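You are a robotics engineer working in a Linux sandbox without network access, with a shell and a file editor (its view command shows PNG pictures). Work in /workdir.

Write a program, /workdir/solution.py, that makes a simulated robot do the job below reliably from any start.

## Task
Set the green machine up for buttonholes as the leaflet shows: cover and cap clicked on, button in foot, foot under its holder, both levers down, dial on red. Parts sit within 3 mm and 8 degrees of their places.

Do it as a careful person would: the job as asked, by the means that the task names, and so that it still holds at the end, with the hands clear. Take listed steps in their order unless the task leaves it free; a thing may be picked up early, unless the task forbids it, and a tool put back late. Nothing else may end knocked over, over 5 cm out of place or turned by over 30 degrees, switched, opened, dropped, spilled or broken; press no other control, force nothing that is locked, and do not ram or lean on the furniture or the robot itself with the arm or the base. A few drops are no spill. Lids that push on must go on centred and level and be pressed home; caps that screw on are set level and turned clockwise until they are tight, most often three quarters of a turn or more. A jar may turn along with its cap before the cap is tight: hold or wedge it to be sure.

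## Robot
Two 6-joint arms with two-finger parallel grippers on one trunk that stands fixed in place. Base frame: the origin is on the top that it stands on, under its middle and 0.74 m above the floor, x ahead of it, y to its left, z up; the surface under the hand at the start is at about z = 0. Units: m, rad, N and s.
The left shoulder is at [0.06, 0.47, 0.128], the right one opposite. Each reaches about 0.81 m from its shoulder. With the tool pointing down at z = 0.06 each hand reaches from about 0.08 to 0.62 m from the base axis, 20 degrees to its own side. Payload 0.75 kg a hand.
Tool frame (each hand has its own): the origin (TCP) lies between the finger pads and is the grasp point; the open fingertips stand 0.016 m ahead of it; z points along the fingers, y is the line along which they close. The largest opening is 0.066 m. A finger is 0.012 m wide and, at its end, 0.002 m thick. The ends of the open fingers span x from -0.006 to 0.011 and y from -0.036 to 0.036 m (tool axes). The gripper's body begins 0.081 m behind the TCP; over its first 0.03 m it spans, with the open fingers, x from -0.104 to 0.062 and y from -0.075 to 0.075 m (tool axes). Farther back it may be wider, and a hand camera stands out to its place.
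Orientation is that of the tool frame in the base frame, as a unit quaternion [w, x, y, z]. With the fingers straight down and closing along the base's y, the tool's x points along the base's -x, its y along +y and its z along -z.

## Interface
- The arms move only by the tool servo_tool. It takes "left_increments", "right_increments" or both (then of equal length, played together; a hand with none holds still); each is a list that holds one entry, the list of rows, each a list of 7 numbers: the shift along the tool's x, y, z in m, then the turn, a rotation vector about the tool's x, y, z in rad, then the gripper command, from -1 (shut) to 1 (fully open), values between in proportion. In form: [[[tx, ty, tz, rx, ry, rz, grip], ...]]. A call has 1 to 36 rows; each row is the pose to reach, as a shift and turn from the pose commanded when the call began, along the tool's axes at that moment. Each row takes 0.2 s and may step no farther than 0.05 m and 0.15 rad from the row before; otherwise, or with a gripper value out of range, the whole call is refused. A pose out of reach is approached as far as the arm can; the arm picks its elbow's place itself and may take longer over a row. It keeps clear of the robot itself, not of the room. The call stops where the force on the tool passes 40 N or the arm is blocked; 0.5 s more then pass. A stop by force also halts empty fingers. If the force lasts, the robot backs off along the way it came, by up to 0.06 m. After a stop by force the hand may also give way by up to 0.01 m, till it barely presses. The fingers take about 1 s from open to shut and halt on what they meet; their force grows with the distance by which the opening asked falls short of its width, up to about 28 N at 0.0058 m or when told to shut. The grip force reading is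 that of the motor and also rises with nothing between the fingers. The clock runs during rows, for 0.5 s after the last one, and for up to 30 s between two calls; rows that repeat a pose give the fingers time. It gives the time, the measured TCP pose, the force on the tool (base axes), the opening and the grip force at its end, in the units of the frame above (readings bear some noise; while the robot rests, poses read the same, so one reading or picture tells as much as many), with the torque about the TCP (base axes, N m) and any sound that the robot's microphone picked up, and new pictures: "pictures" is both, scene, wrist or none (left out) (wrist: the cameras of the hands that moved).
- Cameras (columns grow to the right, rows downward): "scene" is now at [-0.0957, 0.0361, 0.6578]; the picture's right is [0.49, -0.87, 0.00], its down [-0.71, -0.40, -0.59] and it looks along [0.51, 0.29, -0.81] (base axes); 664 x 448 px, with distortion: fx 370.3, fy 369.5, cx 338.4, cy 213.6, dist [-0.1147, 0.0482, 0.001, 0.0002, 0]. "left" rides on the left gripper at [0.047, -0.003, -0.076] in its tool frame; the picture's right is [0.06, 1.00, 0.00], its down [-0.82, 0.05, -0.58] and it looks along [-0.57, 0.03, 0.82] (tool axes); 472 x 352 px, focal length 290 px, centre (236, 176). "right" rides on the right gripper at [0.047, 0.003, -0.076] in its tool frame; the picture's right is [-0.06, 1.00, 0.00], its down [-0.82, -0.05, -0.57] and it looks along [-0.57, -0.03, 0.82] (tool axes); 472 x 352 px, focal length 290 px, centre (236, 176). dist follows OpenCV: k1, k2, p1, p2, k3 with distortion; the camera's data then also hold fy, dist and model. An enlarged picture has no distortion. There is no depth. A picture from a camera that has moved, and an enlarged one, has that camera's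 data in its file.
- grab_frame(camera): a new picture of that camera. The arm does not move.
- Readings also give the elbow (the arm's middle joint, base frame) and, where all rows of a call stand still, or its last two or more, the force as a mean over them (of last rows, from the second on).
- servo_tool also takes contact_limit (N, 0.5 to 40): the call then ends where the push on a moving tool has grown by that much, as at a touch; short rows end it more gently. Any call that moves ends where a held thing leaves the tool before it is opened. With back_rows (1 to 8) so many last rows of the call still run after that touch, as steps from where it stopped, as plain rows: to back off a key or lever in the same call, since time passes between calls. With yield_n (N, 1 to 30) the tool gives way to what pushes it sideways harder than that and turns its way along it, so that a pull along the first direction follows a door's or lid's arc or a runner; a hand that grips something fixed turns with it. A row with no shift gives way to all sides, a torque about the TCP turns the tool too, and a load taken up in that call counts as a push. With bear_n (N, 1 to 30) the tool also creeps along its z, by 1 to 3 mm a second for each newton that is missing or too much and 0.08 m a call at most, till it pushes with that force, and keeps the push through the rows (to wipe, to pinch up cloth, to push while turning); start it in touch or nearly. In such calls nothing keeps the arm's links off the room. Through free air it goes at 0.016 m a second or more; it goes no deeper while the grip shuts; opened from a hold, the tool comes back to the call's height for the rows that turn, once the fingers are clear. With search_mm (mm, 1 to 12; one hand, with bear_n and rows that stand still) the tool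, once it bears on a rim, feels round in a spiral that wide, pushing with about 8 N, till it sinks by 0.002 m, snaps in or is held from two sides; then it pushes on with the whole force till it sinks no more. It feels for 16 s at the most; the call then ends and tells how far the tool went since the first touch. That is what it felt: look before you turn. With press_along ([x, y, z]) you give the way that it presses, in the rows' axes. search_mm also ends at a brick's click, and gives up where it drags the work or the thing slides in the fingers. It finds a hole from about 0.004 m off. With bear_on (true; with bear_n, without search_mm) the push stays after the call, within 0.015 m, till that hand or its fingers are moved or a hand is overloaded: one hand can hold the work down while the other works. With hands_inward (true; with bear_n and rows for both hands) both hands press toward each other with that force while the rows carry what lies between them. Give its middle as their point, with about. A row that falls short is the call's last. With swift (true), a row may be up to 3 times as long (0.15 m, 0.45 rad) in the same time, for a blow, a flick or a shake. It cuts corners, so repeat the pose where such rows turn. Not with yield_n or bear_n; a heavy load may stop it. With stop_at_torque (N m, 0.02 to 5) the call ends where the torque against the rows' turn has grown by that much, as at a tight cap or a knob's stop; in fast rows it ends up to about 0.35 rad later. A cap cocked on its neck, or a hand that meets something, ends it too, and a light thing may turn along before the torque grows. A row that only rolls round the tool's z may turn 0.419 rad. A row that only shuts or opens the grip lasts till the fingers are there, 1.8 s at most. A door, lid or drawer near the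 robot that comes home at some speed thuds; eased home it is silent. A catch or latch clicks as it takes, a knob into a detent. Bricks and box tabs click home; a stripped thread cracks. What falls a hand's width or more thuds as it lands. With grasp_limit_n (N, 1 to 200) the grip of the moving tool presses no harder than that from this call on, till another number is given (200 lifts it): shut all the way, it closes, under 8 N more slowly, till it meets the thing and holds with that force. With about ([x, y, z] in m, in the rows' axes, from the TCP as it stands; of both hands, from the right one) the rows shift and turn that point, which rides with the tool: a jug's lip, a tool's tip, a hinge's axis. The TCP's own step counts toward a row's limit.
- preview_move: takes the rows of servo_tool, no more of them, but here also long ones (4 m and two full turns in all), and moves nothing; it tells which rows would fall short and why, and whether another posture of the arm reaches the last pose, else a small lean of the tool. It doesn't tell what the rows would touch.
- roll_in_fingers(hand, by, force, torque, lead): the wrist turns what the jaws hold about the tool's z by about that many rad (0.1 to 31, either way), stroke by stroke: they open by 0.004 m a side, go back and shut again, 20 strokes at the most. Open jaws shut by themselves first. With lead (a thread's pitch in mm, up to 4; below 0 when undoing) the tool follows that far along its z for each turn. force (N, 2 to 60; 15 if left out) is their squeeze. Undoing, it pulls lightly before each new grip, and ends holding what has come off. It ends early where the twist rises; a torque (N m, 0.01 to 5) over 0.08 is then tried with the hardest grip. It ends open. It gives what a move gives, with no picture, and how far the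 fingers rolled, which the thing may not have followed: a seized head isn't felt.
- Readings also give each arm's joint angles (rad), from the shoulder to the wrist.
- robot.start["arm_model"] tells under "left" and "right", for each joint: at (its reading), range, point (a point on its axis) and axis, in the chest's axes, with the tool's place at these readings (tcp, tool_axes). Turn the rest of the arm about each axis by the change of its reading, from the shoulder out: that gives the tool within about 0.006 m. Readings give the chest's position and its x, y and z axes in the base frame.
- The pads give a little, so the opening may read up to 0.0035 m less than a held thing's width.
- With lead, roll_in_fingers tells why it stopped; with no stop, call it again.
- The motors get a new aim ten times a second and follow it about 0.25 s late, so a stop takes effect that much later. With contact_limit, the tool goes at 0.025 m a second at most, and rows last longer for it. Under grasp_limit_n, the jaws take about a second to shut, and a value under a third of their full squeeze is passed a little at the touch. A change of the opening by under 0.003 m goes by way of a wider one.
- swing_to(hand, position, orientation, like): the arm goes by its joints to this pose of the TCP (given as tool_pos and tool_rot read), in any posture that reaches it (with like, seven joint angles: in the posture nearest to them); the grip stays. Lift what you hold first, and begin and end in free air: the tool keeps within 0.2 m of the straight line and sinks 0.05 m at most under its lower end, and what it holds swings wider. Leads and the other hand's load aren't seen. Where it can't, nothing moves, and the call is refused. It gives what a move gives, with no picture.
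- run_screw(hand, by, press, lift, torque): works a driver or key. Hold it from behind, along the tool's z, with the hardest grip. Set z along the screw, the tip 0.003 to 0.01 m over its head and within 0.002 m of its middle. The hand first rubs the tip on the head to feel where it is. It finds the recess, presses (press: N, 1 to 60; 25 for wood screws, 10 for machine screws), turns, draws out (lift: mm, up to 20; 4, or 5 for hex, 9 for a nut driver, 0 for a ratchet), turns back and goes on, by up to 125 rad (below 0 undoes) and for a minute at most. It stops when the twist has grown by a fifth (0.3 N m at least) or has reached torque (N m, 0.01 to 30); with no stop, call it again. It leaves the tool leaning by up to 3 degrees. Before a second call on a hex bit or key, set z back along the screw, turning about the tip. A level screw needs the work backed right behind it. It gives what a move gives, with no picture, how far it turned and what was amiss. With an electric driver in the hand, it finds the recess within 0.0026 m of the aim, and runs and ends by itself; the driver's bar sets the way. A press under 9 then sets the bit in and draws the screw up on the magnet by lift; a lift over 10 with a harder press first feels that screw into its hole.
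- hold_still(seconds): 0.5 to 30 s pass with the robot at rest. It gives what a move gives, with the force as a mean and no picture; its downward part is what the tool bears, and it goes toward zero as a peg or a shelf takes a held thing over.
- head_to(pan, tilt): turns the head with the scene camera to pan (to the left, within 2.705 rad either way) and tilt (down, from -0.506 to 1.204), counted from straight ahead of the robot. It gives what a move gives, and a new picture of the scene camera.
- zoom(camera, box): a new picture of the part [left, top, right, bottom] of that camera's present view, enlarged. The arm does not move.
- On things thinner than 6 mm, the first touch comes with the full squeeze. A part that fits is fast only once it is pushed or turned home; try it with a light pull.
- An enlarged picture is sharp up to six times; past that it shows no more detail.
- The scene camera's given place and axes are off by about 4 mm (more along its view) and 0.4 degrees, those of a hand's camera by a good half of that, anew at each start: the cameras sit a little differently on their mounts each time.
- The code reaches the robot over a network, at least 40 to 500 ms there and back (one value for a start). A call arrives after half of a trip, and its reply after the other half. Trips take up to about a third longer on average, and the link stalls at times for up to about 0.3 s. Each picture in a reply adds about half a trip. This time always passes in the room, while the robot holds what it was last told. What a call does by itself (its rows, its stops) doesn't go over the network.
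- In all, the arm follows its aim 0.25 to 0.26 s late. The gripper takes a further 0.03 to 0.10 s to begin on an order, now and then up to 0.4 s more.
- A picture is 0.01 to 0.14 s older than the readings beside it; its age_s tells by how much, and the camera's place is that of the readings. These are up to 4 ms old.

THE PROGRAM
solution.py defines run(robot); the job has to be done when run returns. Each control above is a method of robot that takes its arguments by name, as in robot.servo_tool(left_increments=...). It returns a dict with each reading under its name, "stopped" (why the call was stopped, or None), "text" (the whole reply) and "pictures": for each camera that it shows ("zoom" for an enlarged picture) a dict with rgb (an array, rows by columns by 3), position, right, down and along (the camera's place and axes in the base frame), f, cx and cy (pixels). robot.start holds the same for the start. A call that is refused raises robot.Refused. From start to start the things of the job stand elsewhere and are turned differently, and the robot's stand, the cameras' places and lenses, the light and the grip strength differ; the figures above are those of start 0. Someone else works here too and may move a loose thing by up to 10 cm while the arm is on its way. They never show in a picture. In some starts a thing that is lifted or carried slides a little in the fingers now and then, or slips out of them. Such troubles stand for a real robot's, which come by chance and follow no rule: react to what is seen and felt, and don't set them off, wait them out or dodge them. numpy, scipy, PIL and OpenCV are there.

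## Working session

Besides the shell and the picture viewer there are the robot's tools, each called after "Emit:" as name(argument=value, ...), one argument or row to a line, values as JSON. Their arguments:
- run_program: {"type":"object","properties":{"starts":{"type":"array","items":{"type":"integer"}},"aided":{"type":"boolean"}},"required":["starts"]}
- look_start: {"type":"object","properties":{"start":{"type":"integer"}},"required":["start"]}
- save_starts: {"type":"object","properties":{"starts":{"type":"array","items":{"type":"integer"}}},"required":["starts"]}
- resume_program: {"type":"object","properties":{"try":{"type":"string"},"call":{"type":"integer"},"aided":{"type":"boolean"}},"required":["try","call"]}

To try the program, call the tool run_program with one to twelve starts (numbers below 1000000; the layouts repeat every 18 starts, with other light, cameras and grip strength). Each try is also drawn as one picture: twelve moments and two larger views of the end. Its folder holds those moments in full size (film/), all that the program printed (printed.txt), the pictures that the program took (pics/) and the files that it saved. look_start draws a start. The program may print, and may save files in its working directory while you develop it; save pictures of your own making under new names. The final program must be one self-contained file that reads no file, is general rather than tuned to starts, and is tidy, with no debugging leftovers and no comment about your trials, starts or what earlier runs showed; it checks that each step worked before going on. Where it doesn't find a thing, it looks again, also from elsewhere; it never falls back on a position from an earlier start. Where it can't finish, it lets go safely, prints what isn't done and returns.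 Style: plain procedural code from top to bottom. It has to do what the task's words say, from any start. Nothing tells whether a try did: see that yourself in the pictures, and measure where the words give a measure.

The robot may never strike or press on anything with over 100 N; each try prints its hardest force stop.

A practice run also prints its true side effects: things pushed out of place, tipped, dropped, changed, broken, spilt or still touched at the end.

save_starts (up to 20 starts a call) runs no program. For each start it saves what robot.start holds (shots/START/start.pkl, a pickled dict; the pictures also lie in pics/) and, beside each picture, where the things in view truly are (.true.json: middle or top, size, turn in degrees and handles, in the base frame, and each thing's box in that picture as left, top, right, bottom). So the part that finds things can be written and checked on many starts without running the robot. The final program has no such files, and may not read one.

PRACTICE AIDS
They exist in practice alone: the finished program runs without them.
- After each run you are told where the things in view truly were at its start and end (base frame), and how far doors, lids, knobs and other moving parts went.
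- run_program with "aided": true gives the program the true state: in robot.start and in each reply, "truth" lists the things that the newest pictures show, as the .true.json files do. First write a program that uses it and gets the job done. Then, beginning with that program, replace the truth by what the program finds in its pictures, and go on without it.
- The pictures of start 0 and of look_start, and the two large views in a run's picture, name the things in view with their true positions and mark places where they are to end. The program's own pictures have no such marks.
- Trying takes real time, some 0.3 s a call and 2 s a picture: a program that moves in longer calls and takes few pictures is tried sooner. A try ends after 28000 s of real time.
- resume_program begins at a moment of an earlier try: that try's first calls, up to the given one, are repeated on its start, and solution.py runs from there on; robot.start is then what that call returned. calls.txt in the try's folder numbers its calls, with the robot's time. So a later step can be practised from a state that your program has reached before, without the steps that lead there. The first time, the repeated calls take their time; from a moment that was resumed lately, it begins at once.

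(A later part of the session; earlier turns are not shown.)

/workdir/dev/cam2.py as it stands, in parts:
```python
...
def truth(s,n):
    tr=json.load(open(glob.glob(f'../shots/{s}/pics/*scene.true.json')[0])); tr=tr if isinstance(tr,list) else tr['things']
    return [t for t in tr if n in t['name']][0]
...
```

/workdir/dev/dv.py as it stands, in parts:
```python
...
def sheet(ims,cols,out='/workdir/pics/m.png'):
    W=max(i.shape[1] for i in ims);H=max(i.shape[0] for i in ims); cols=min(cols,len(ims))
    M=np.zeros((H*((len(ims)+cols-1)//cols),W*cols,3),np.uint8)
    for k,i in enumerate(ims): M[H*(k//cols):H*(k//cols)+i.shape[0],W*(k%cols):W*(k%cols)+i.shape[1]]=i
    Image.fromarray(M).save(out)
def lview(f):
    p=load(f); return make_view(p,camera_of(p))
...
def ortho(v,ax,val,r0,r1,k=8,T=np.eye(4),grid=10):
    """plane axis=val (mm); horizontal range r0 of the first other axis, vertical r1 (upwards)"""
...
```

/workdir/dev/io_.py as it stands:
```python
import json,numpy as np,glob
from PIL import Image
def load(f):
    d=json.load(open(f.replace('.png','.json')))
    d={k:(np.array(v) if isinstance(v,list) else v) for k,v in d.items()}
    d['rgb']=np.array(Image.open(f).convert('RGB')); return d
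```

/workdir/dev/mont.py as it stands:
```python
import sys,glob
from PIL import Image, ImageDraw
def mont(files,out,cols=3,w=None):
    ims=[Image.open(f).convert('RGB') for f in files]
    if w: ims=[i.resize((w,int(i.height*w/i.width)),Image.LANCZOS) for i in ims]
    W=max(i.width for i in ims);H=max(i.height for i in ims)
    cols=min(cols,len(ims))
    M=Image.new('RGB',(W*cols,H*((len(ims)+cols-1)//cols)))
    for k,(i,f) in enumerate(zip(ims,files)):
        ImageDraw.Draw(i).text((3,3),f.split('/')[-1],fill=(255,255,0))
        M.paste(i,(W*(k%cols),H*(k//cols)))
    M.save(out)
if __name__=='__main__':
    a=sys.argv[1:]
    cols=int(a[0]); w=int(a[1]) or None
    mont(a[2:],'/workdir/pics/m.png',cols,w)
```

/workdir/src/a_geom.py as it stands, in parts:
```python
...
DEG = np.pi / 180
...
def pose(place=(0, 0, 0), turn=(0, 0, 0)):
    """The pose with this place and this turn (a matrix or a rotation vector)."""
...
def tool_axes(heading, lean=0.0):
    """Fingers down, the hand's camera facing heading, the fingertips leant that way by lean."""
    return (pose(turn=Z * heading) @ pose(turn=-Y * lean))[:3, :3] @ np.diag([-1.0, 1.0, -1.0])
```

Emit:
run_program(
  starts=[0,1,2,3,5,6,7,8,12,15,16,17],
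  aided=true,
)

```text
start 0: the program ran to its end; ended at 2 s after 7 calls; force stops 0; side effects: none; picture: runs/009_start0/film.png
truly, at the start (base frame, m): black bobbin basket middle [0.07, 0.141, 0.007], turned -141.0 degrees; plastic bobbin middle [0.296, 0.265, 0.006], turned 155.0 degrees; yellow buttonhole cam middle [0.256, 0.112, 0.008], turned -82.0 degrees; long spool spindle middle [0.238, 0.234, 0.045], turned 180.0 degrees; red felt washer middle [0.363, 0.36, 0.016], turned -81.0 degrees; silk reel middle [0.35, 0.494, 0.027], turned 57.0 degrees; grey sliding foot middle [0.218, 0.332, 0.005], turned 21.0 degrees; coat button middle [0.373, 0.299, 0.017], turned -81.0 degrees; smoked well cover middle [0.366, 0.203, 0.006], turned 17.0 degrees; reel cap middle [0.171, 0.206, 0.008], turned 29.0 degrees; green pattern dial middle [0.285, -0.162, 0.156], turned to -60.0 degrees (shut -60.0, open 60.0); small parts rest middle [0.363, 0.36, 0.01], turned -81.0 degrees; red trip lever middle [0.383, 0.057, 0.132], slid to 0.0 (shut 0.0, open 0.036); spare machine foot holder middle [0.353, 0.032, 0.114], slid to 0.0 (shut 0.0, open 0.009); buttonhole leaflet middle [0.577, 0.299, 0.133], turned -91.0 degrees; cream lifter lever middle [0.326, -0.038, 0.153], turned to 0.0 degrees (shut 0.0, open 55.0)
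truly, at the end (base frame, m): black bobbin basket middle [0.07, 0.141, 0.007], turned -141.0 degrees; plastic bobbin middle [0.296, 0.265, 0.006], turned 155.0 degrees; yellow buttonhole cam middle [0.256, 0.112, 0.008], turned -82.0 degrees; long spool spindle middle [0.238, 0.234, 0.045], turned 180.0 degrees; red felt washer middle [0.363, 0.36, 0.016], turned -81.0 degrees; silk reel middle [0.35, 0.494, 0.027], turned 57.0 degrees; grey sliding foot middle [0.218, 0.332, 0.005], turned 21.0 degrees; coat button middle [0.373, 0.299, 0.017], turned -81.0 degrees; smoked well cover middle [0.366, 0.203, 0.006], turned 17.0 degrees; reel cap middle [0.171, 0.206, 0.008], turned 29.0 degrees; green pattern dial middle [0.285, -0.162, 0.156], turned to -60.0 degrees (shut -60.0, open 60.0); small parts rest middle [0.363, 0.36, 0.01], turned -81.0 degrees; red trip lever middle [0.383, 0.057, 0.132], slid to 0.0 (shut 0.0, open 0.036); spare machine foot holder middle [0.353, 0.032, 0.114], slid to 0.0 (shut 0.0, open 0.009); buttonhole leaflet middle [0.577, 0.299, 0.133], turned -91.0 degrees; cream lifter lever middle [0.326, -0.038, 0.153], turned to 0.0 degrees (shut 0.0, open 55.0)
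truly, parts that move: green pattern dial turns from -60 (shut) to 60 (open) degrees: -60 at the start, -60 to -60 on the way, -60 at the end; red trip lever slides from 0 (shut) to 36 (open) mm: 0 at the start, 0 to 0 on the way, 0 at the end; spare machine foot holder slides from 0 (shut) to 9 (open) mm: 0 at the start, 0 to 0 on the way, 0 at the end; cream lifter lever turns from 0 (shut) to 55 (open) degrees: 0 at the start, 0 to 0 on the way, 0 at the end

start 1: the program ran to its end; ended at 4 s after 7 calls; force stops 0; side effects: none; picture: runs/009_start1/film.png
truly, at the start (base frame, m): black bobbin basket middle [0.193, 0.361, 0.007], turned 178.0 degrees; plastic bobbin middle [0.31, 0.367, 0.006], turned -82.0 degrees; yellow buttonhole cam middle [0.302, 0.254, 0.008], turned 43.0 degrees; long spool spindle middle [0.18, 0.309, 0.045], turned -79.0 degrees; red felt washer middle [0.41, 0.329, 0.016], turned -81.0 degrees; silk reel middle [0.373, 0.181, 0.027], turned 33.0 degrees; grey sliding foot middle [0.155, 0.071, 0.005], turned 171.0 degrees; coat button middle [0.419, 0.268, 0.017], turned -81.0 degrees; smoked well cover middle [0.258, 0.126, 0.006], turned -71.0 degrees; reel cap middle [0.122, 0.206, 0.008], turned -179.0 degrees; green pattern dial middle [0.285, -0.162, 0.156], turned to -60.0 degrees (shut -60.0, open 60.0); red trip lever middle [0.383, 0.057, 0.132], slid to 0.0 (shut 0.0, open 0.036); spare machine foot holder middle [0.353, 0.032, 0.114], slid to 0.0 (shut 0.0, open 0.009); small parts rest middle [0.41, 0.329, 0.01], turned -81.0 degrees; buttonhole leaflet middle [0.559, 0.307, 0.133], turned -91.0 degrees; cream lifter lever middle [0.326, -0.038, 0.153], turned to 0.0 degrees (shut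 0.0, open 55.0)
truly, at the end (base frame, m): black bobbin basket middle [0.193, 0.361, 0.007], turned 178.0 degrees; plastic bobbin middle [0.31, 0.367, 0.006], turned -82.0 degrees; yellow buttonhole cam middle [0.302, 0.254, 0.008], turned 43.0 degrees; long spool spindle middle [0.18, 0.309, 0.045], turned -79.0 degrees; red felt washer middle [0.41, 0.329, 0.016], turned -81.0 degrees; silk reel middle [0.373, 0.181, 0.027], turned 33.0 degrees; grey sliding foot middle [0.155, 0.071, 0.005], turned 171.0 degrees; coat button middle [0.419, 0.268, 0.017], turned -81.0 degrees; smoked well cover middle [0.258, 0.126, 0.006], turned -71.0 degrees; reel cap middle [0.122, 0.206, 0.008], turned -179.0 degrees; green pattern dial middle [0.285, -0.162, 0.156], turned to -60.0 degrees (shut -60.0, open 60.0); red trip lever middle [0.383, 0.057, 0.132], slid to 0.0 (shut 0.0, open 0.036); spare machine foot holder middle [0.353, 0.032, 0.114], slid to 0.0 (shut 0.0, open 0.009); small parts rest middle [0.41, 0.329, 0.01], turned -81.0 degrees; buttonhole leaflet middle [0.559, 0.307, 0.133], turned -91.0 degrees; cream lifter lever middle [0.326, -0.038, 0.153], turned to 0.0 degrees (shut 0.0, open 55.0)
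truly, parts that move: green pattern dial turns from -60 (shut) to 60 (open) degrees: -60 at the start, -60 to -60 on the way, -60 at the end; red trip lever slides from 0 (shut) to 36 (open) mm: 0 at the start, 0 to 0 on the way, 0 at the end; spare machine foot holder slides from 0 (shut) to 9 (open) mm: 0 at the start, 0 to 0 on the way, 0 at the end; cream lifter lever turns from 0 (shut) to 55 (open) degrees: 0 at the start, 0 to 0 on the way, 0 at the end

start 2: the program ran to its end; ended at 3 s after 7 calls; force stops 0; side effects: none; picture: runs/009_start2/film.png
truly, at the start (base frame, m): black bobbin basket middle [0.12, 0.209, 0.007], turned 71.0 degrees; plastic bobbin middle [0.24, 0.442, 0.006], turned -12.0 degrees; yellow buttonhole cam middle [0.232, 0.363, 0.008], turned 46.0 degrees; long spool spindle middle [0.383, 0.414, 0.045], turned 86.0 degrees; red felt washer middle [0.376, 0.283, 0.016], turned -93.0 degrees; silk reel middle [0.307, 0.212, 0.027], turned -157.0 degrees; grey sliding foot middle [0.243, 0.082, 0.005], turned -166.0 degrees; coat button middle [0.374, 0.222, 0.017], turned -93.0 degrees; smoked well cover middle [0.232, 0.231, 0.006], turned -158.0 degrees; reel cap middle [0.311, 0.266, 0.008], turned 102.0 degrees; green pattern dial middle [0.285, -0.162, 0.156], turned to -60.0 degrees (shut -60.0, open 60.0); red trip lever middle [0.383, 0.057, 0.132], slid to 0.0 (shut 0.0, open 0.036); small parts rest middle [0.376, 0.283, 0.01], turned -93.0 degrees; spare machine foot holder middle [0.353, 0.032, 0.114], slid to 0.0 (shut 0.0, open 0.009); buttonhole leaflet middle [0.571, 0.312, 0.133], turned -90.0 degrees; cream lifter lever middle [0.326, -0.038, 0.153], turned to 0.0 degrees (shut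 0.0, open 55.0)
truly, at the end (base frame, m): black bobbin basket middle [0.12, 0.209, 0.007], turned 71.0 degrees; plastic bobbin middle [0.24, 0.442, 0.006], turned -12.0 degrees; yellow buttonhole cam middle [0.232, 0.363, 0.008], turned 46.0 degrees; long spool spindle middle [0.383, 0.414, 0.045], turned 86.0 degrees; red felt washer middle [0.376, 0.283, 0.016], turned -93.0 degrees; silk reel middle [0.307, 0.212, 0.027], turned -157.0 degrees; grey sliding foot middle [0.243, 0.082, 0.005], turned -166.0 degrees; coat button middle [0.374, 0.222, 0.017], turned -93.0 degrees; smoked well cover middle [0.232, 0.231, 0.006], turned -158.0 degrees; reel cap middle [0.311, 0.266, 0.008], turned 102.0 degrees; green pattern dial middle [0.285, -0.162, 0.156], turned to -60.0 degrees (shut -60.0, open 60.0); red trip lever middle [0.383, 0.057, 0.132], slid to 0.0 (shut 0.0, open 0.036); small parts rest middle [0.376, 0.283, 0.01], turned -93.0 degrees; spare machine foot holder middle [0.353, 0.032, 0.114], slid to 0.0 (shut 0.0, open 0.009); buttonhole leaflet middle [0.571, 0.312, 0.133], turned -90.0 degrees; cream lifter lever middle [0.326, -0.038, 0.153], turned to 0.0 degrees (shut 0.0, open 55.0)
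truly, parts that move: green pattern dial turns from -60 (shut) to 60 (open) degrees: -60 at the start, -60 to -60 on the way, -60 at the end; red trip lever slides from 0 (shut) to 36 (open) mm: 0 at the start, 0 to 0 on the way, 0 at the end; spare machine foot holder slides from 0 (shut) to 9 (open) mm: 0 at the start, 0 to 0 on the way, 0 at the end; cream lifter lever turns from 0 (shut) to 55 (open) degrees: 0 at the start, 0 to 0 on the way, 0 at the end

start 3: the program ran to its end; ended at 3 s after 7 calls; force stops 0; side effects: none; picture: runs/009_start3/film.png
truly, at the start (base frame, m): black bobbin basket middle [0.241, 0.406, 0.007], turned -58.0 degrees; plastic bobbin middle [0.148, 0.307, 0.006], turned 166.0 degrees; yellow buttonhole cam middle [0.257, 0.253, 0.008], turned -4.0 degrees; long spool spindle middle [0.156, 0.217, 0.047], turned 9.0 degrees; red felt washer middle [0.375, 0.34, 0.016], turned -87.0 degrees; silk reel middle [0.238, 0.325, 0.027], turned 42.0 degrees; grey sliding foot middle [0.213, 0.093, 0.005], turned 109.0 degrees; coat button middle [0.378, 0.278, 0.017], turned -87.0 degrees; smoked well cover middle [0.142, 0.197, 0.006], turned -123.0 degrees; reel cap middle [0.24, 0.166, 0.008], turned 98.0 degrees; green pattern dial middle [0.285, -0.162, 0.156], turned to -60.0 degrees (shut -60.0, open 60.0); red trip lever middle [0.383, 0.057, 0.132], slid to 0.0 (shut 0.0, open 0.036); small parts rest middle [0.375, 0.34, 0.01], turned -87.0 degrees; buttonhole leaflet middle [0.533, 0.247, 0.133], turned -86.0 degrees; spare machine foot holder middle [0.353, 0.032, 0.114], slid to 0.0 (shut 0.0, open 0.009); cream lifter lever middle [0.326, -0.038, 0.153], turned to 0.0 degrees (shut 0.0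, open 55.0)
truly, at the end (base frame, m): black bobbin basket middle [0.241, 0.406, 0.007], turned -58.0 degrees; plastic bobbin middle [0.148, 0.307, 0.006], turned 166.0 degrees; yellow buttonhole cam middle [0.257, 0.253, 0.008], turned -4.0 degrees; long spool spindle middle [0.156, 0.217, 0.047], turned 9.0 degrees; red felt washer middle [0.375, 0.34, 0.016], turned -87.0 degrees; silk reel middle [0.238, 0.325, 0.027], turned 42.0 degrees; grey sliding foot middle [0.213, 0.093, 0.005], turned 109.0 degrees; coat button middle [0.378, 0.278, 0.017], turned -87.0 degrees; smoked well cover middle [0.142, 0.197, 0.006], turned -123.0 degrees; reel cap middle [0.24, 0.166, 0.008], turned 98.0 degrees; green pattern dial middle [0.285, -0.162, 0.156], turned to -60.0 degrees (shut -60.0, open 60.0); red trip lever middle [0.383, 0.057, 0.132], slid to 0.0 (shut 0.0, open 0.036); small parts rest middle [0.375, 0.34, 0.01], turned -87.0 degrees; buttonhole leaflet middle [0.533, 0.247, 0.133], turned -86.0 degrees; spare machine foot holder middle [0.353, 0.032, 0.114], slid to 0.0 (shut 0.0, open 0.009); cream lifter lever middle [0.326, -0.038, 0.153], turned to 0.0 degrees (shut 0.0, open 55.0)
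truly, parts that move: green pattern dial turns from -60 (shut) to 60 (open) degrees: -60 at the start, -60 to -60 on the way, -60 at the end; red trip lever slides from 0 (shut) to 36 (open) mm: 0 at the start, 0 to 0 on the way, 0 at the end; spare machine foot holder slides from 0 (shut) to 9 (open) mm: 0 at the start, 0 to 0 on the way, 0 at the end; cream lifter lever turns from 0 (shut) to 55 (open) degrees: 0 at the start, 0 to 0 on the way, 0 at the end

start 5: the program ran to its end; ended at 3 s after 7 calls; force stops 0; side effects: none; picture: runs/009_start5/film.png
truly, at the start (base frame, m): black bobbin basket middle [0.221, 0.449, 0.007], turned 30.0 degrees; plastic bobbin middle [0.396, 0.292, 0.006], turned -3.0 degrees; yellow buttonhole cam middle [0.451, 0.206, 0.008], turned 123.0 degrees; long spool spindle middle [0.156, 0.309, 0.045], turned -55.0 degrees; red felt washer middle [0.396, 0.41, 0.016], turned -99.0 degrees; silk reel middle [0.244, 0.326, 0.027], turned 147.0 degrees; grey sliding foot middle [0.319, 0.23, 0.005], turned 4.0 degrees; coat button middle [0.386, 0.349, 0.017], turned -99.0 degrees; smoked well cover middle [0.092, 0.079, 0.006], turned -34.0 degrees; reel cap middle [0.098, 0.312, 0.008], turned -91.0 degrees; red trip lever middle [0.433, 0.107, 0.132], slid to 0.0 (shut 0.0, open 0.036); green pattern dial middle [0.335, -0.112, 0.156], turned to -60.0 degrees (shut -60.0, open 60.0); spare machine foot holder middle [0.403, 0.082, 0.114], slid to 0.0 (shut 0.0, open 0.009); small parts rest middle [0.396, 0.41, 0.01], turned -99.0 degrees; cream lifter lever middle [0.376, 0.012, 0.153], turned to 0.0 degrees (shut 0.0, open 55.0)
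truly, at the end (base frame, m): black bobbin basket middle [0.221, 0.449, 0.007], turned 30.0 degrees; plastic bobbin middle [0.396, 0.292, 0.006], turned -3.0 degrees; yellow buttonhole cam middle [0.451, 0.206, 0.008], turned 123.0 degrees; long spool spindle middle [0.156, 0.309, 0.045], turned -55.0 degrees; red felt washer middle [0.396, 0.41, 0.016], turned -99.0 degrees; silk reel middle [0.244, 0.326, 0.027], turned 147.0 degrees; grey sliding foot middle [0.319, 0.23, 0.005], turned 4.0 degrees; coat button middle [0.386, 0.349, 0.017], turned -99.0 degrees; smoked well cover middle [0.092, 0.079, 0.006], turned -34.0 degrees; reel cap middle [0.098, 0.312, 0.008], turned -91.0 degrees; red trip lever middle [0.433, 0.107, 0.132], slid to 0.0 (shut 0.0, open 0.036); green pattern dial middle [0.335, -0.112, 0.156], turned to -60.0 degrees (shut -60.0, open 60.0); spare machine foot holder middle [0.403, 0.082, 0.114], slid to 0.0 (shut 0.0, open 0.009); small parts rest middle [0.396, 0.41, 0.01], turned -99.0 degrees; cream lifter lever middle [0.376, 0.012, 0.153], turned to 0.0 degrees (shut 0.0, open 55.0)
truly, parts that move: red trip lever slides from 0 (shut) to 36 (open) mm: 0 at the start, 0 to 0 on the way, 0 at the end; green pattern dial turns from -60 (shut) to 60 (open) degrees: -60 at the start, -60 to -60 on the way, -60 at the end; spare machine foot holder slides from 0 (shut) to 9 (open) mm: 0 at the start, 0 to 0 on the way, 0 at the end; cream lifter lever turns from 0 (shut) to 55 (open) degrees: 0 at the start, 0 to 0 on the way, 0 at the end

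start 6: the program ran to its end; ended at 4 s after 7 calls; force stops 0; side effects: none; picture: runs/009_start6/film.png
truly, at the start (base frame, m): black bobbin basket middle [0.155, 0.236, 0.007], turned 9.0 degrees; plastic bobbin middle [0.489, 0.465, 0.006], turned 74.0 degrees; yellow buttonhole cam middle [0.142, -0.008, 0.008], turned 85.0 degrees; long spool spindle middle [0.079, 0.225, 0.045], turned -59.0 degrees; red felt washer middle [0.348, 0.307, 0.016], turned -72.0 degrees; silk reel middle [0.197, 0.341, 0.027], turned -117.0 degrees; grey sliding foot middle [0.26, 0.185, 0.005], turned -89.0 degrees; coat button middle [0.367, 0.248, 0.017], turned -72.0 degrees; smoked well cover middle [0.104, 0.158, 0.006], turned 23.0 degrees; reel cap middle [0.033, 0.298, 0.008], turned -163.0 degrees; green pattern dial middle [0.285, -0.162, 0.156], turned to -60.0 degrees (shut -60.0, open 60.0); small parts rest middle [0.348, 0.307, 0.01], turned -72.0 degrees; red trip lever middle [0.383, 0.057, 0.132], slid to 0.0 (shut 0.0, open 0.036); spare machine foot holder middle [0.353, 0.032, 0.114], slid to 0.0 (shut 0.0, open 0.009); buttonhole leaflet middle [0.543, 0.193, 0.133], turned -84.0 degrees
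truly, at the end (base frame, m): black bobbin basket middle [0.155, 0.236, 0.007], turned 9.0 degrees; plastic bobbin middle [0.489, 0.465, 0.006], turned 74.0 degrees; yellow buttonhole cam middle [0.142, -0.008, 0.008], turned 85.0 degrees; long spool spindle middle [0.079, 0.225, 0.045], turned -59.0 degrees; red felt washer middle [0.348, 0.307, 0.016], turned -72.0 degrees; silk reel middle [0.197, 0.341, 0.027], turned -117.0 degrees; grey sliding foot middle [0.26, 0.185, 0.005], turned -89.0 degrees; coat button middle [0.367, 0.248, 0.017], turned -72.0 degrees; smoked well cover middle [0.104, 0.158, 0.006], turned 23.0 degrees; reel cap middle [0.033, 0.298, 0.008], turned -163.0 degrees; green pattern dial middle [0.285, -0.162, 0.156], turned to -60.0 degrees (shut -60.0, open 60.0); small parts rest middle [0.348, 0.307, 0.01], turned -72.0 degrees; red trip lever middle [0.383, 0.057, 0.132], slid to 0.0 (shut 0.0, open 0.036); spare machine foot holder middle [0.353, 0.032, 0.114], slid to 0.0 (shut 0.0, open 0.009); buttonhole leaflet middle [0.543, 0.193, 0.133], turned -84.0 degrees
truly, parts that move: green pattern dial turns from -60 (shut) to 60 (open) degrees: -60 at the start, -60 to -60 on the way, -60 at the end; red trip lever slides from 0 (shut) to 36 (open) mm: 0 at the start, 0 to 0 on the way, 0 at the end; spare machine foot holder slides from 0 (shut) to 9 (open) mm: 0 at the start, 0 to 0 on the way, 0 at the end

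start 7: the program ran to its end; ended at 2 s after 7 calls; force stops 0; side effects: none; picture: runs/009_start7/film.png
truly, at the start (base frame, m): black bobbin basket middle [0.254, 0.312, 0.007], turned -179.0 degrees; plastic bobbin middle [0.306, 0.263, 0.006], turned -78.0 degrees; yellow buttonhole cam middle [0.383, 0.157, 0.008], turned 98.0 degrees; long spool spindle middle [0.426, 0.471, 0.045], turned -62.0 degrees; red felt washer middle [0.382, 0.317, 0.016], turned -90.0 degrees; silk reel middle [0.153, 0.047, 0.027], turned -66.0 degrees; grey sliding foot middle [0.231, 0.144, 0.005], turned 27.0 degrees; coat button middle [0.382, 0.254, 0.017], turned -90.0 degrees; smoked well cover middle [0.153, 0.3, 0.006], turned 78.0 degrees; reel cap middle [0.438, 0.246, 0.008], turned -98.0 degrees; green pattern dial middle [0.285, -0.162, 0.156], turned to -60.0 degrees (shut -60.0, open 60.0); small parts rest middle [0.382, 0.317, 0.01], turned -90.0 degrees; red trip lever middle [0.383, 0.057, 0.132], slid to 0.0 (shut 0.0, open 0.036); buttonhole leaflet middle [0.576, 0.294, 0.133], turned -91.0 degrees
truly, at the end (base frame, m): black bobbin basket middle [0.254, 0.312, 0.007], turned -179.0 degrees; plastic bobbin middle [0.306, 0.263, 0.006], turned -78.0 degrees; yellow buttonhole cam middle [0.383, 0.157, 0.008], turned 98.0 degrees; long spool spindle middle [0.426, 0.471, 0.045], turned -62.0 degrees; red felt washer middle [0.382, 0.317, 0.016], turned -90.0 degrees; silk reel middle [0.153, 0.047, 0.027], turned -66.0 degrees; grey sliding foot middle [0.231, 0.144, 0.005], turned 27.0 degrees; coat button middle [0.382, 0.254, 0.017], turned -90.0 degrees; smoked well cover middle [0.153, 0.3, 0.006], turned 78.0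 degrees; reel cap middle [0.438, 0.246, 0.008], turned -98.0 degrees; green pattern dial middle [0.285, -0.162, 0.156], turned to -60.0 degrees (shut -60.0, open 60.0); small parts rest middle [0.382, 0.317, 0.01], turned -90.0 degrees; red trip lever middle [0.383, 0.057, 0.132], slid to 0.0 (shut 0.0, open 0.036); buttonhole leaflet middle [0.576, 0.294, 0.133], turned -91.0 degrees
truly, parts that move: green pattern dial turns from -60 (shut) to 60 (open) degrees: -60 at the start, -60 to -60 on the way, -60 at the end; red trip lever slides from 0 (shut) to 36 (open) mm: 0 at the start, 0 to 0 on the way, 0 at the end; spare machine foot holder slides from 0 (shut) to 9 (open) mm: 0 at the start, 0 to 0 on the way, 0 at the end

start 8: the program ran to its end; ended at 3 s after 7 calls; force stops 0; side effects: none; picture: runs/009_start8/film.png
truly, at the start (base frame, m): black bobbin basket middle [0.331, 0.191, 0.007], turned -93.0 degrees; plastic bobbin middle [0.286, 0.357, 0.006], turned -153.0 degrees; yellow buttonhole cam middle [0.251, 0.474, 0.008], turned 10.0 degrees; long spool spindle middle [0.203, 0.274, 0.045], turned 114.0 degrees; red felt washer middle [0.365, 0.32, 0.016], turned -96.0 degrees; silk reel middle [0.395, 0.129, 0.027], turned -137.0 degrees; grey sliding foot middle [0.213, 0.114, 0.005], turned -72.0 degrees; coat button middle [0.358, 0.258, 0.017], turned -96.0 degrees; smoked well cover middle [0.281, 0.28, 0.006], turned 84.0 degrees; reel cap middle [0.165, 0.342, 0.008], turned -1.0 degrees; green pattern dial middle [0.285, -0.162, 0.156], turned to -60.0 degrees (shut -60.0, open 60.0); small parts rest middle [0.365, 0.32, 0.01], turned -96.0 degrees; red trip lever middle [0.383, 0.057, 0.132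], slid to 0.0 (shut 0.0, open 0.036); buttonhole leaflet middle [0.56, 0.292, 0.133], turned -87.0 degrees
truly, at the end (base frame, m): black bobbin basket middle [0.331, 0.191, 0.007], turned -93.0 degrees; plastic bobbin middle [0.286, 0.357, 0.006], turned -153.0 degrees; yellow buttonhole cam middle [0.251, 0.474, 0.008], turned 10.0 degrees; long spool spindle middle [0.203, 0.274, 0.045], turned 114.0 degrees; red felt washer middle [0.365, 0.32, 0.016], turned -96.0 degrees; silk reel middle [0.395, 0.129, 0.027], turned -137.0 degrees; grey sliding foot middle [0.213, 0.114, 0.005], turned -72.0 degrees; coat button middle [0.358, 0.258, 0.017], turned -96.0 degrees; smoked well cover middle [0.281, 0.28, 0.006], turned 84.0 degrees; reel cap middle [0.165, 0.342, 0.008], turned -1.0 degrees; green pattern dial middle [0.285, -0.162, 0.156], turned to -60.0 degrees (shut -60.0, open 60.0); small parts rest middle [0.365, 0.32, 0.01], turned -96.0 degrees; red trip lever middle [0.383, 0.057, 0.132], slid to 0.0 (shut 0.0, open 0.036); buttonhole leaflet middle [0.56, 0.292, 0.133], turned -87.0 degrees
truly, parts that move: green pattern dial turns from -60 (shut) to 60 (open) degrees: -60 at the start, -60 to -60 on the way, -60 at the end; red trip lever slides from 0 (shut) to 36 (open) mm: 0 at the start, 0 to 0 on the way, 0 at the end; spare machine foot holder slides from 0 (shut) to 9 (open) mm: 0 at the start, 0 to 0 on the way, 0 at the end

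start 12: the program ran to its end; ended at 5 s after 7 calls; force stops 0; side effects: none; picture: runs/009_start12/film.png
truly, at the start (base frame, m): black bobbin basket middle [0.41, 0.481, 0.007], turned 64.0 degrees; plastic bobbin middle [0.224, 0.252, 0.006], turned -32.0 degrees; yellow buttonhole cam middle [0.214, 0.422, 0.008], turned -78.0 degrees; long spool spindle middle [0.139, 0.201, 0.047], turned -45.0 degrees; red felt washer middle [0.382, 0.296, 0.016], turned -86.0 degrees; silk reel middle [0.442, 0.288, 0.027], turned 84.0 degrees; grey sliding foot middle [0.196, 0.314, 0.005], turned 83.0 degrees; coat button middle [0.386, 0.234, 0.017], turned -86.0 degrees; smoked well cover middle [0.133, 0.195, 0.006], turned -54.0 degrees; reel cap middle [0.216, 0.126, 0.008], turned 101.0 degrees; green pattern dial middle [0.285, -0.162, 0.156], turned to -60.0 degrees (shut -60.0, open 60.0); red trip lever middle [0.383, 0.057, 0.132], slid to 0.0 (shut 0.0, open 0.036); small parts rest middle [0.382, 0.296, 0.01], turned -86.0 degrees; spare machine foot holder middle [0.353, 0.032, 0.114], slid to 0.0 (shut 0.0, open 0.009); buttonhole leaflet middle [0.571, 0.312, 0.133], turned -90.0 degrees
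truly, at the end (base frame, m): black bobbin basket middle [0.41, 0.481, 0.007], turned 64.0 degrees; plastic bobbin middle [0.224, 0.252, 0.006], turned -32.0 degrees; yellow buttonhole cam middle [0.214, 0.422, 0.008], turned -78.0 degrees; long spool spindle middle [0.139, 0.201, 0.047], turned -45.0 degrees; red felt washer middle [0.382, 0.296, 0.016], turned -86.0 degrees; silk reel middle [0.442, 0.288, 0.027], turned 84.0 degrees; grey sliding foot middle [0.196, 0.314, 0.005], turned 83.0 degrees; coat button middle [0.386, 0.234, 0.017], turned -86.0 degrees; smoked well cover middle [0.133, 0.195, 0.006], turned -54.0 degrees; reel cap middle [0.216, 0.126, 0.008], turned 101.0 degrees; green pattern dial middle [0.285, -0.162, 0.156], turned to -60.0 degrees (shut -60.0, open 60.0); red trip lever middle [0.383, 0.057, 0.132], slid to 0.0 (shut 0.0, open 0.036); small parts rest middle [0.382, 0.296, 0.01], turned -86.0 degrees; spare machine foot holder middle [0.353, 0.032, 0.114], slid to 0.0 (shut 0.0, open 0.009); buttonhole leaflet middle [0.571, 0.312, 0.133], turned -90.0 degrees
truly, parts that move: green pattern dial turns from -60 (shut) to 60 (open) degrees: -60 at the start, -60 to -60 on the way, -60 at the end; red trip lever slides from 0 (shut) to 36 (open) mm: 0 at the start, 0 to 0 on the way, 0 at the end; spare machine foot holder slides from 0 (shut) to 9 (open) mm: 0 at the start, 0 to 0 on the way, 0 at the end

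start 15: the program ran to its end; ended at 6 s after 9 calls; force stops 0; side effects: none; picture: runs/009_start15/film.png
truly, at the start (base frame, m): black bobbin basket middle [0.078, 0.281, 0.007], turned -56.0 degrees; plastic bobbin middle [0.175, 0.271, 0.006], turned -153.0 degrees; yellow buttonhole cam middle [0.371, 0.464, 0.008], turned -40.0 degrees; red felt washer middle [0.382, 0.299, 0.016], turned -73.0 degrees; silk reel middle [0.065, 0.344, 0.027], turned 111.0 degrees; grey sliding foot middle [0.247, 0.21, 0.005], turned -93.0 degrees; coat button middle [0.399, 0.24, 0.017], turned -73.0 degrees; smoked well cover middle [0.267, 0.456, 0.006], turned -67.0 degrees; reel cap middle [0.161, 0.092, 0.008], turned -25.0 degrees; green pattern dial middle [0.285, -0.162, 0.156], turned to -60.0 degrees (shut -60.0, open 60.0); red trip lever middle [0.383, 0.057, 0.132], slid to 0.0 (shut 0.0, open 0.036); small parts rest middle [0.382, 0.299, 0.01], turned -73.0 degrees; cream lifter lever middle [0.326, -0.038, 0.153], turned to 0.0 degrees (shut 0.0, open 55.0); buttonhole leaflet middle [0.583, 0.304, 0.133], turned -90.0 degrees
truly, at the end (base frame, m): black bobbin basket middle [0.078, 0.281, 0.007], turned -56.0 degrees; plastic bobbin middle [0.175, 0.271, 0.006], turned -153.0 degrees; yellow buttonhole cam middle [0.371, 0.464, 0.008], turned -40.0 degrees; long spool spindle middle [0.526, 0.04, 0.045], turned -178.0 degrees; red felt washer middle [0.382, 0.299, 0.016], turned -73.0 degrees; silk reel middle [0.065, 0.344, 0.027], turned 111.0 degrees; grey sliding foot middle [0.247, 0.21, 0.005], turned -93.0 degrees; coat button middle [0.399, 0.24, 0.017], turned -73.0 degrees; smoked well cover middle [0.267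, 0.456, 0.006], turned -67.0 degrees; reel cap middle [0.161, 0.092, 0.008], turned -25.0 degrees; red trip lever middle [0.383, 0.057, 0.132], slid to 0.0 (shut 0.0, open 0.036); spare machine foot holder middle [0.353, 0.032, 0.114], slid to 0.0 (shut 0.0, open 0.009); cream lifter lever middle [0.326, -0.038, 0.153], turned to 0.0 degrees (shut 0.0, open 55.0); buttonhole leaflet middle [0.583, 0.304, 0.133], turned -90.0 degrees; green pattern dial middle [0.285, -0.162, 0.156], turned to -60.0 degrees (shut -60.0, open 60.0); small parts rest middle [0.382, 0.299, 0.01], turned -73.0 degrees
truly, parts that move: green pattern dial turns from -60 (shut) to 60 (open) degrees: -60 at the start, -60 to -60 on the way, -60 at the end; red trip lever slides from 0 (shut) to 36 (open) mm: 0 at the start, 0 to 0 on the way, 0 at the end; cream lifter lever turns from 0 (shut) to 55 (open) degrees: 0 at the start, 0 to 0 on the way, 0 at the end; spare machine foot holder slides from 0 (shut) to 9 (open) mm: 0 at the start, 0 to 0 on the way, 0 at the end
[('black bobbin basket', [0.078, 0.281, 0.007]), ('plastic bobbin', [0.175, 0.271, 0.006]), ('yellow buttonhole cam', [0.371, 0.464, 0.008]), ('long spool spindle', [0.526, 0.04, 0.045]), ('red felt washer', [0.382, 0.299, 0.016]), ('silk reel', [0.065, 0.344, 0.027]), ('grey sliding foot', [0.247, 0.21, 0.005]), ('coat button', [0.399, 0.24, 0.017]), ('smoked well cover', [0.267, 0.456, 0.006]), ('reel cap', [0.161, 0.092, 0.008]), ('red trip lever', [0.383, 0.057, 0.132]), ('spare machine foot holder', [0.353, 0.032, 0.114]), ('cream lifter lever', [0.326, -0.038, 0.153]), ('buttonhole leaflet', [0.583, 0.304, 0.133]), ('green pattern dial', [0.285, -0.162, 0.156]), ('small parts rest', [0.382, 0.299, 0.01])]

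start 16: the program ran to its end; ended at 4 s after 7 calls; force stops 0; side effects: none; picture: runs/009_start16/film.png
truly, at the start (base frame, m): black bobbin basket middle [0.245, 0.124, 0.007], turned 70.0 degrees; plastic bobbin middle [0.348, 0.215, 0.006], turned -46.0 degrees; yellow buttonhole cam middle [0.08, 0.19, 0.008], turned -3.0 degrees; long spool spindle middle [0.281, 0.392, 0.045], turned -23.0 degrees; red felt washer middle [0.432, 0.317, 0.016], turned -90.0 degrees; silk reel middle [0.199, 0.046, 0.027], turned 84.0 degrees; grey sliding foot middle [0.184, 0.437, 0.005], turned -8.0 degrees; coat button middle [0.432, 0.254, 0.017], turned -90.0 degrees; smoked well cover middle [0.156, 0.19, 0.006], turned -83.0 degrees; reel cap middle [0.183, -0.018, 0.008], turned 8.0 degrees; green pattern dial middle [0.335, -0.162, 0.156], turned to -60.0 degrees (shut -60.0, open 60.0); small parts rest middle [0.432, 0.317, 0.01], turned -90.0 degrees; red trip lever middle [0.433, 0.057, 0.132], slid to 0.0 (shut 0.0, open 0.036); spare machine foot holder middle [0.403, 0.032, 0.114], slid to 0.0 (shut 0.0, open 0.009); buttonhole leaflet middle [0.6, 0.285, 0.133], turned -98.0 degrees
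truly, at the end (base frame, m): black bobbin basket middle [0.245, 0.124, 0.007], turned 70.0 degrees; plastic bobbin middle [0.348, 0.215, 0.006], turned -46.0 degrees; yellow buttonhole cam middle [0.08, 0.19, 0.008], turned -3.0 degrees; long spool spindle middle [0.281, 0.392, 0.045], turned -23.0 degrees; red felt washer middle [0.432, 0.317, 0.016], turned -90.0 degrees; silk reel middle [0.199, 0.046, 0.027], turned 84.0 degrees; grey sliding foot middle [0.184, 0.437, 0.005], turned -8.0 degrees; coat button middle [0.432, 0.254, 0.017], turned -90.0 degrees; smoked well cover middle [0.156, 0.19, 0.006], turned -83.0 degrees; reel cap middle [0.183, -0.018, 0.008], turned 8.0 degrees; green pattern dial middle [0.335, -0.162, 0.156], turned to -60.0 degrees (shut -60.0, open 60.0); small parts rest middle [0.432, 0.317, 0.01], turned -90.0 degrees; red trip lever middle [0.433, 0.057, 0.132], slid to 0.0 (shut 0.0, open 0.036); spare machine foot holder middle [0.403, 0.032, 0.114], slid to 0.0 (shut 0.0, open 0.009); buttonhole leaflet middle [0.6, 0.285, 0.133], turned -98.0 degrees
truly, parts that move: green pattern dial turns from -60 (shut) to 60 (open) degrees: -60 at the start, -60 to -60 on the way, -60 at the end; red trip lever slides from 0 (shut) to 36 (open) mm: 0 at the start, 0 to 0 on the way, 0 at the end; spare machine foot holder slides from 0 (shut) to 9 (open) mm: 0 at the start, 0 to 0 on the way, 0 at the end

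start 17: the program ran to its end; ended at 4 s after 7 calls; force stops 0; side effects: none; picture: runs/009_start17/film.png
truly, at the start (base frame, m): black bobbin basket middle [0.07, 0.343, 0.007], turned 19.0 degrees; plastic bobbin middle [0.411, 0.426, 0.006], turned 87.0 degrees; yellow buttonhole cam middle [0.276, 0.394, 0.008], turned -35.0 degrees; long spool spindle middle [0.154, 0.083, 0.045], turned 0.0 degrees; red felt washer middle [0.381, 0.303, 0.016], turned -81.0 degrees; silk reel middle [0.264, 0.268, 0.027], turned -96.0 degrees; grey sliding foot middle [0.342, 0.165, 0.005], turned 77.0 degrees; coat button middle [0.391, 0.242, 0.017], turned -81.0 degrees; smoked well cover middle [0.163, 0.178, 0.006], turned 2.0 degrees; reel cap middle [0.382, 0.475, 0.008], turned -154.0 degrees; green pattern dial middle [0.285, -0.162, 0.156], turned to -60.0 degrees (shut -60.0, open 60.0); small parts rest middle [0.381, 0.303, 0.01], turned -81.0 degrees; red trip lever middle [0.383, 0.057, 0.132], slid to 0.0 (shut 0.0, open 0.036)
truly, at the end (base frame, m): black bobbin basket middle [0.07, 0.343, 0.007], turned 19.0 degrees; plastic bobbin middle [0.411, 0.426, 0.006], turned 87.0 degrees; yellow buttonhole cam middle [0.276, 0.394, 0.008], turned -35.0 degrees; long spool spindle middle [0.154, 0.083, 0.045], turned 0.0 degrees; red felt washer middle [0.381, 0.303, 0.016], turned -81.0 degrees; silk reel middle [0.264, 0.268, 0.027], turned -96.0 degrees; grey sliding foot middle [0.342, 0.165, 0.005], turned 77.0 degrees; coat button middle [0.391, 0.242, 0.017], turned -81.0 degrees; smoked well cover middle [0.163, 0.178, 0.006], turned 2.0 degrees; reel cap middle [0.382, 0.475, 0.008], turned -154.0 degrees; green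 pattern dial middle [0.285, -0.162, 0.156], turned to -60.0 degrees (shut -60.0, open 60.0); small parts rest middle [0.381, 0.303, 0.01], turned -81.0 degrees; red trip lever middle [0.383, 0.057, 0.132], slid to 0.0 (shut 0.0, open 0.036)
truly, parts that move: green pattern dial turns from -60 (shut) to 60 (open) degrees: -60 at the start, -60 to -60 on the way, -60 at the end; red trip lever slides from 0 (shut) to 36 (open) mm: 0 at the start, 0 to 0 on the way, 0 at the end; spare machine foot holder slides from 0 (shut) to 9 (open) mm: 0 at the start, 0 to 0 on the way, 0 at the end
```

```bash
cd /workdir/dev
python3 - <<'E'
from dv import *
print(pickle.load(open('../runs/009_start0/log.pkl','rb'))[0]['keys'])
for r in ('006_start0','007_start0'):
    print(r,sorted(os.listdir(f'../runs/{r}/pics'))[6::2]); 
    L=pickle.load(open(f'../runs/{r}/log.pkl','rb')); print(len(L),[(i,e.get('tag'),len(e['pics'])) for i,e in enumerate(L) if 'pics' in e], L[0].keys())
E
python3 mont.py 4 450 ../runs/006_start0/pics/*zoom.png
```

```text
['stopped', 'text', '1.00 times; it has an f, cx and cy of its own', 'truth', 'pictures']
006_start0 ['001_scene.json', '005_zoom.json', '007_zoom.json', '011_zoom.json', '012_left.json', '017_left.json', '020_left.json', '021_zoom.json', '029_left.json', '041_left.json', '050_left.json', '062_left.json', '071_left.json', '083_left.json']Traceback (most recent call last):
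  File "<stdin>", line 5, in <module>
FileNotFoundError: [Errno 2] No such file or directory: '../runs/006_start0/log.pkl'
```

View /workdir/pics/m.png

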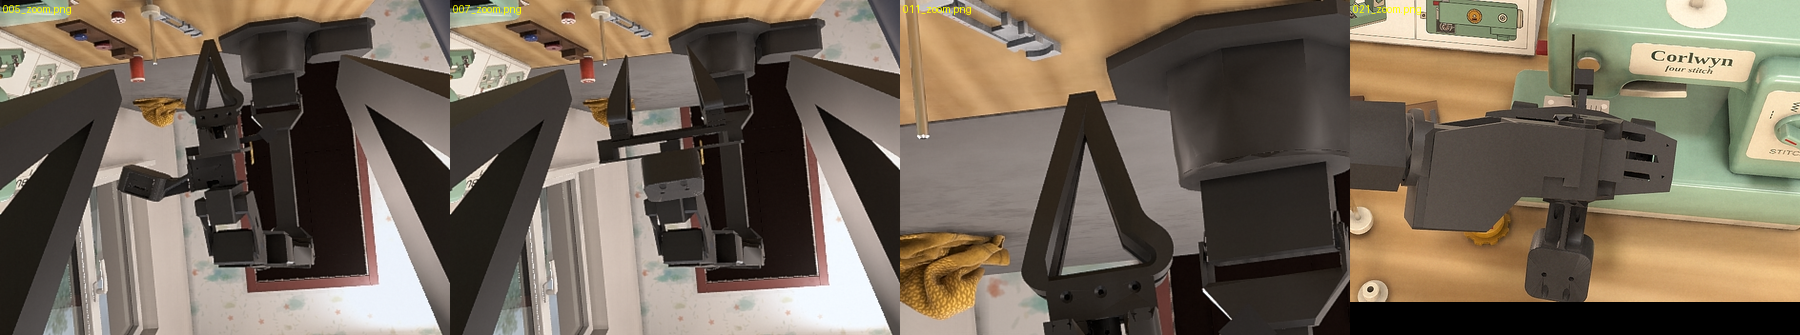

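```bash
cd /workdir/dev; sed -n '/^def run/,$p' ../runs/006_start0/solution.py | head -30; head -12 ../runs/006_start0/calls.txt | cut -c1-200
```

```text
def run(robot):
    begin(robot); h='left'
    t0=time.time()
    r=robot.head_to(pan=0.1,tilt=0.9); sv=make_view(r['pictures']['scene'],camera_of(r['pictures']['scene']))
    move('right',P([0.12,-0.12,0.2],90,55))
    for hd,ln in ((0,0),(-90,0)):
        move(h,P([0.15,0.15,0.12],hd,ln)); snap('right',1.2,236,200)
    S['grip'][h]=-1; move(h,P([0.15,0.15,0.12],0,0)); move(h,P([0.15,0.15,0.12],0,0)); snap('right',3.5,236,120); snap(h)
    S['grip'][h]=1
    move('right',P([0.2,-0.35,0.25],30,20))
    move(h,P([0.2,0.1,0.2],-90,0))
    T0=P([0.29,0.03,0.11],-180,-35)
    move(h,shifted(T0,[-0.05,0,0.04])); snap(h)
    move(h,T0,'T0'); snap(h)
    zoomat('scene',*project(sv,[0.27,0.03,0.12]),3)
    for ax in (X,Y,Z):
        for k,d in enumerate((1,2,3,4,6,8,7,6,5,4,2,0,-2,-4,-6,0)):
            play(h,[shifted(T0,ax*d*MM)]*2,f'step {ax} {d}')
            if k in (5,14): snap(h)
    for rep in range(4):
        T=shifted(T0,np.random.RandomState(rep).uniform(-5,5,3)*MM)
        move(h,T,'before')
        q=joints_for(h,T)
        amp=np.array([1,1,1,1.5,1.5,1.5])*0.025
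        play(h,[links(h,q+amp*(-1)**k*(1-k/20))[-1] for k in range(20)]+[T],'dither'); snap(h)
    robot.hold_still(seconds=5); play(h,[T],'wait')
    done()
1 1.4 s head_to
2 5.4 s servo_tool
3 8.6 s servo_tool
4 8.7 s zoom
5 12.4 s servo_tool
6 12.5 s zoom
7 16.2 s servo_tool
8 17.3 s servo_tool
9 17.4 s zoom
10 17.5 s grab_frame
11 20.4 s servo_tool
12 24.0 s servo_tool
```

```bash
cd /workdir/dev; python3 - <<'E'
from dv import *
def P(p,heading,lean): return pose(p,tool_axes(heading*DEG,lean*DEG))
a=lview('../runs/006_start0/pics/005_zoom.png'); b=lview('../runs/006_start0/pics/007_zoom.png')
ia=ortho(a,1,0,(-130,90),(40,-260),3.2,P([0.15,0.15,0.12],0,0),20); ib=ortho(b,0,0,(-110,110),(40,-260),3.2,P([0.15,0.15,0.12],-90,0),20)
sheet([np.clip(255*(i/255.)**0.6,0,255).astype(np.uint8) for i in (ia,ib)],2)
E
```

```text
(no output)
```

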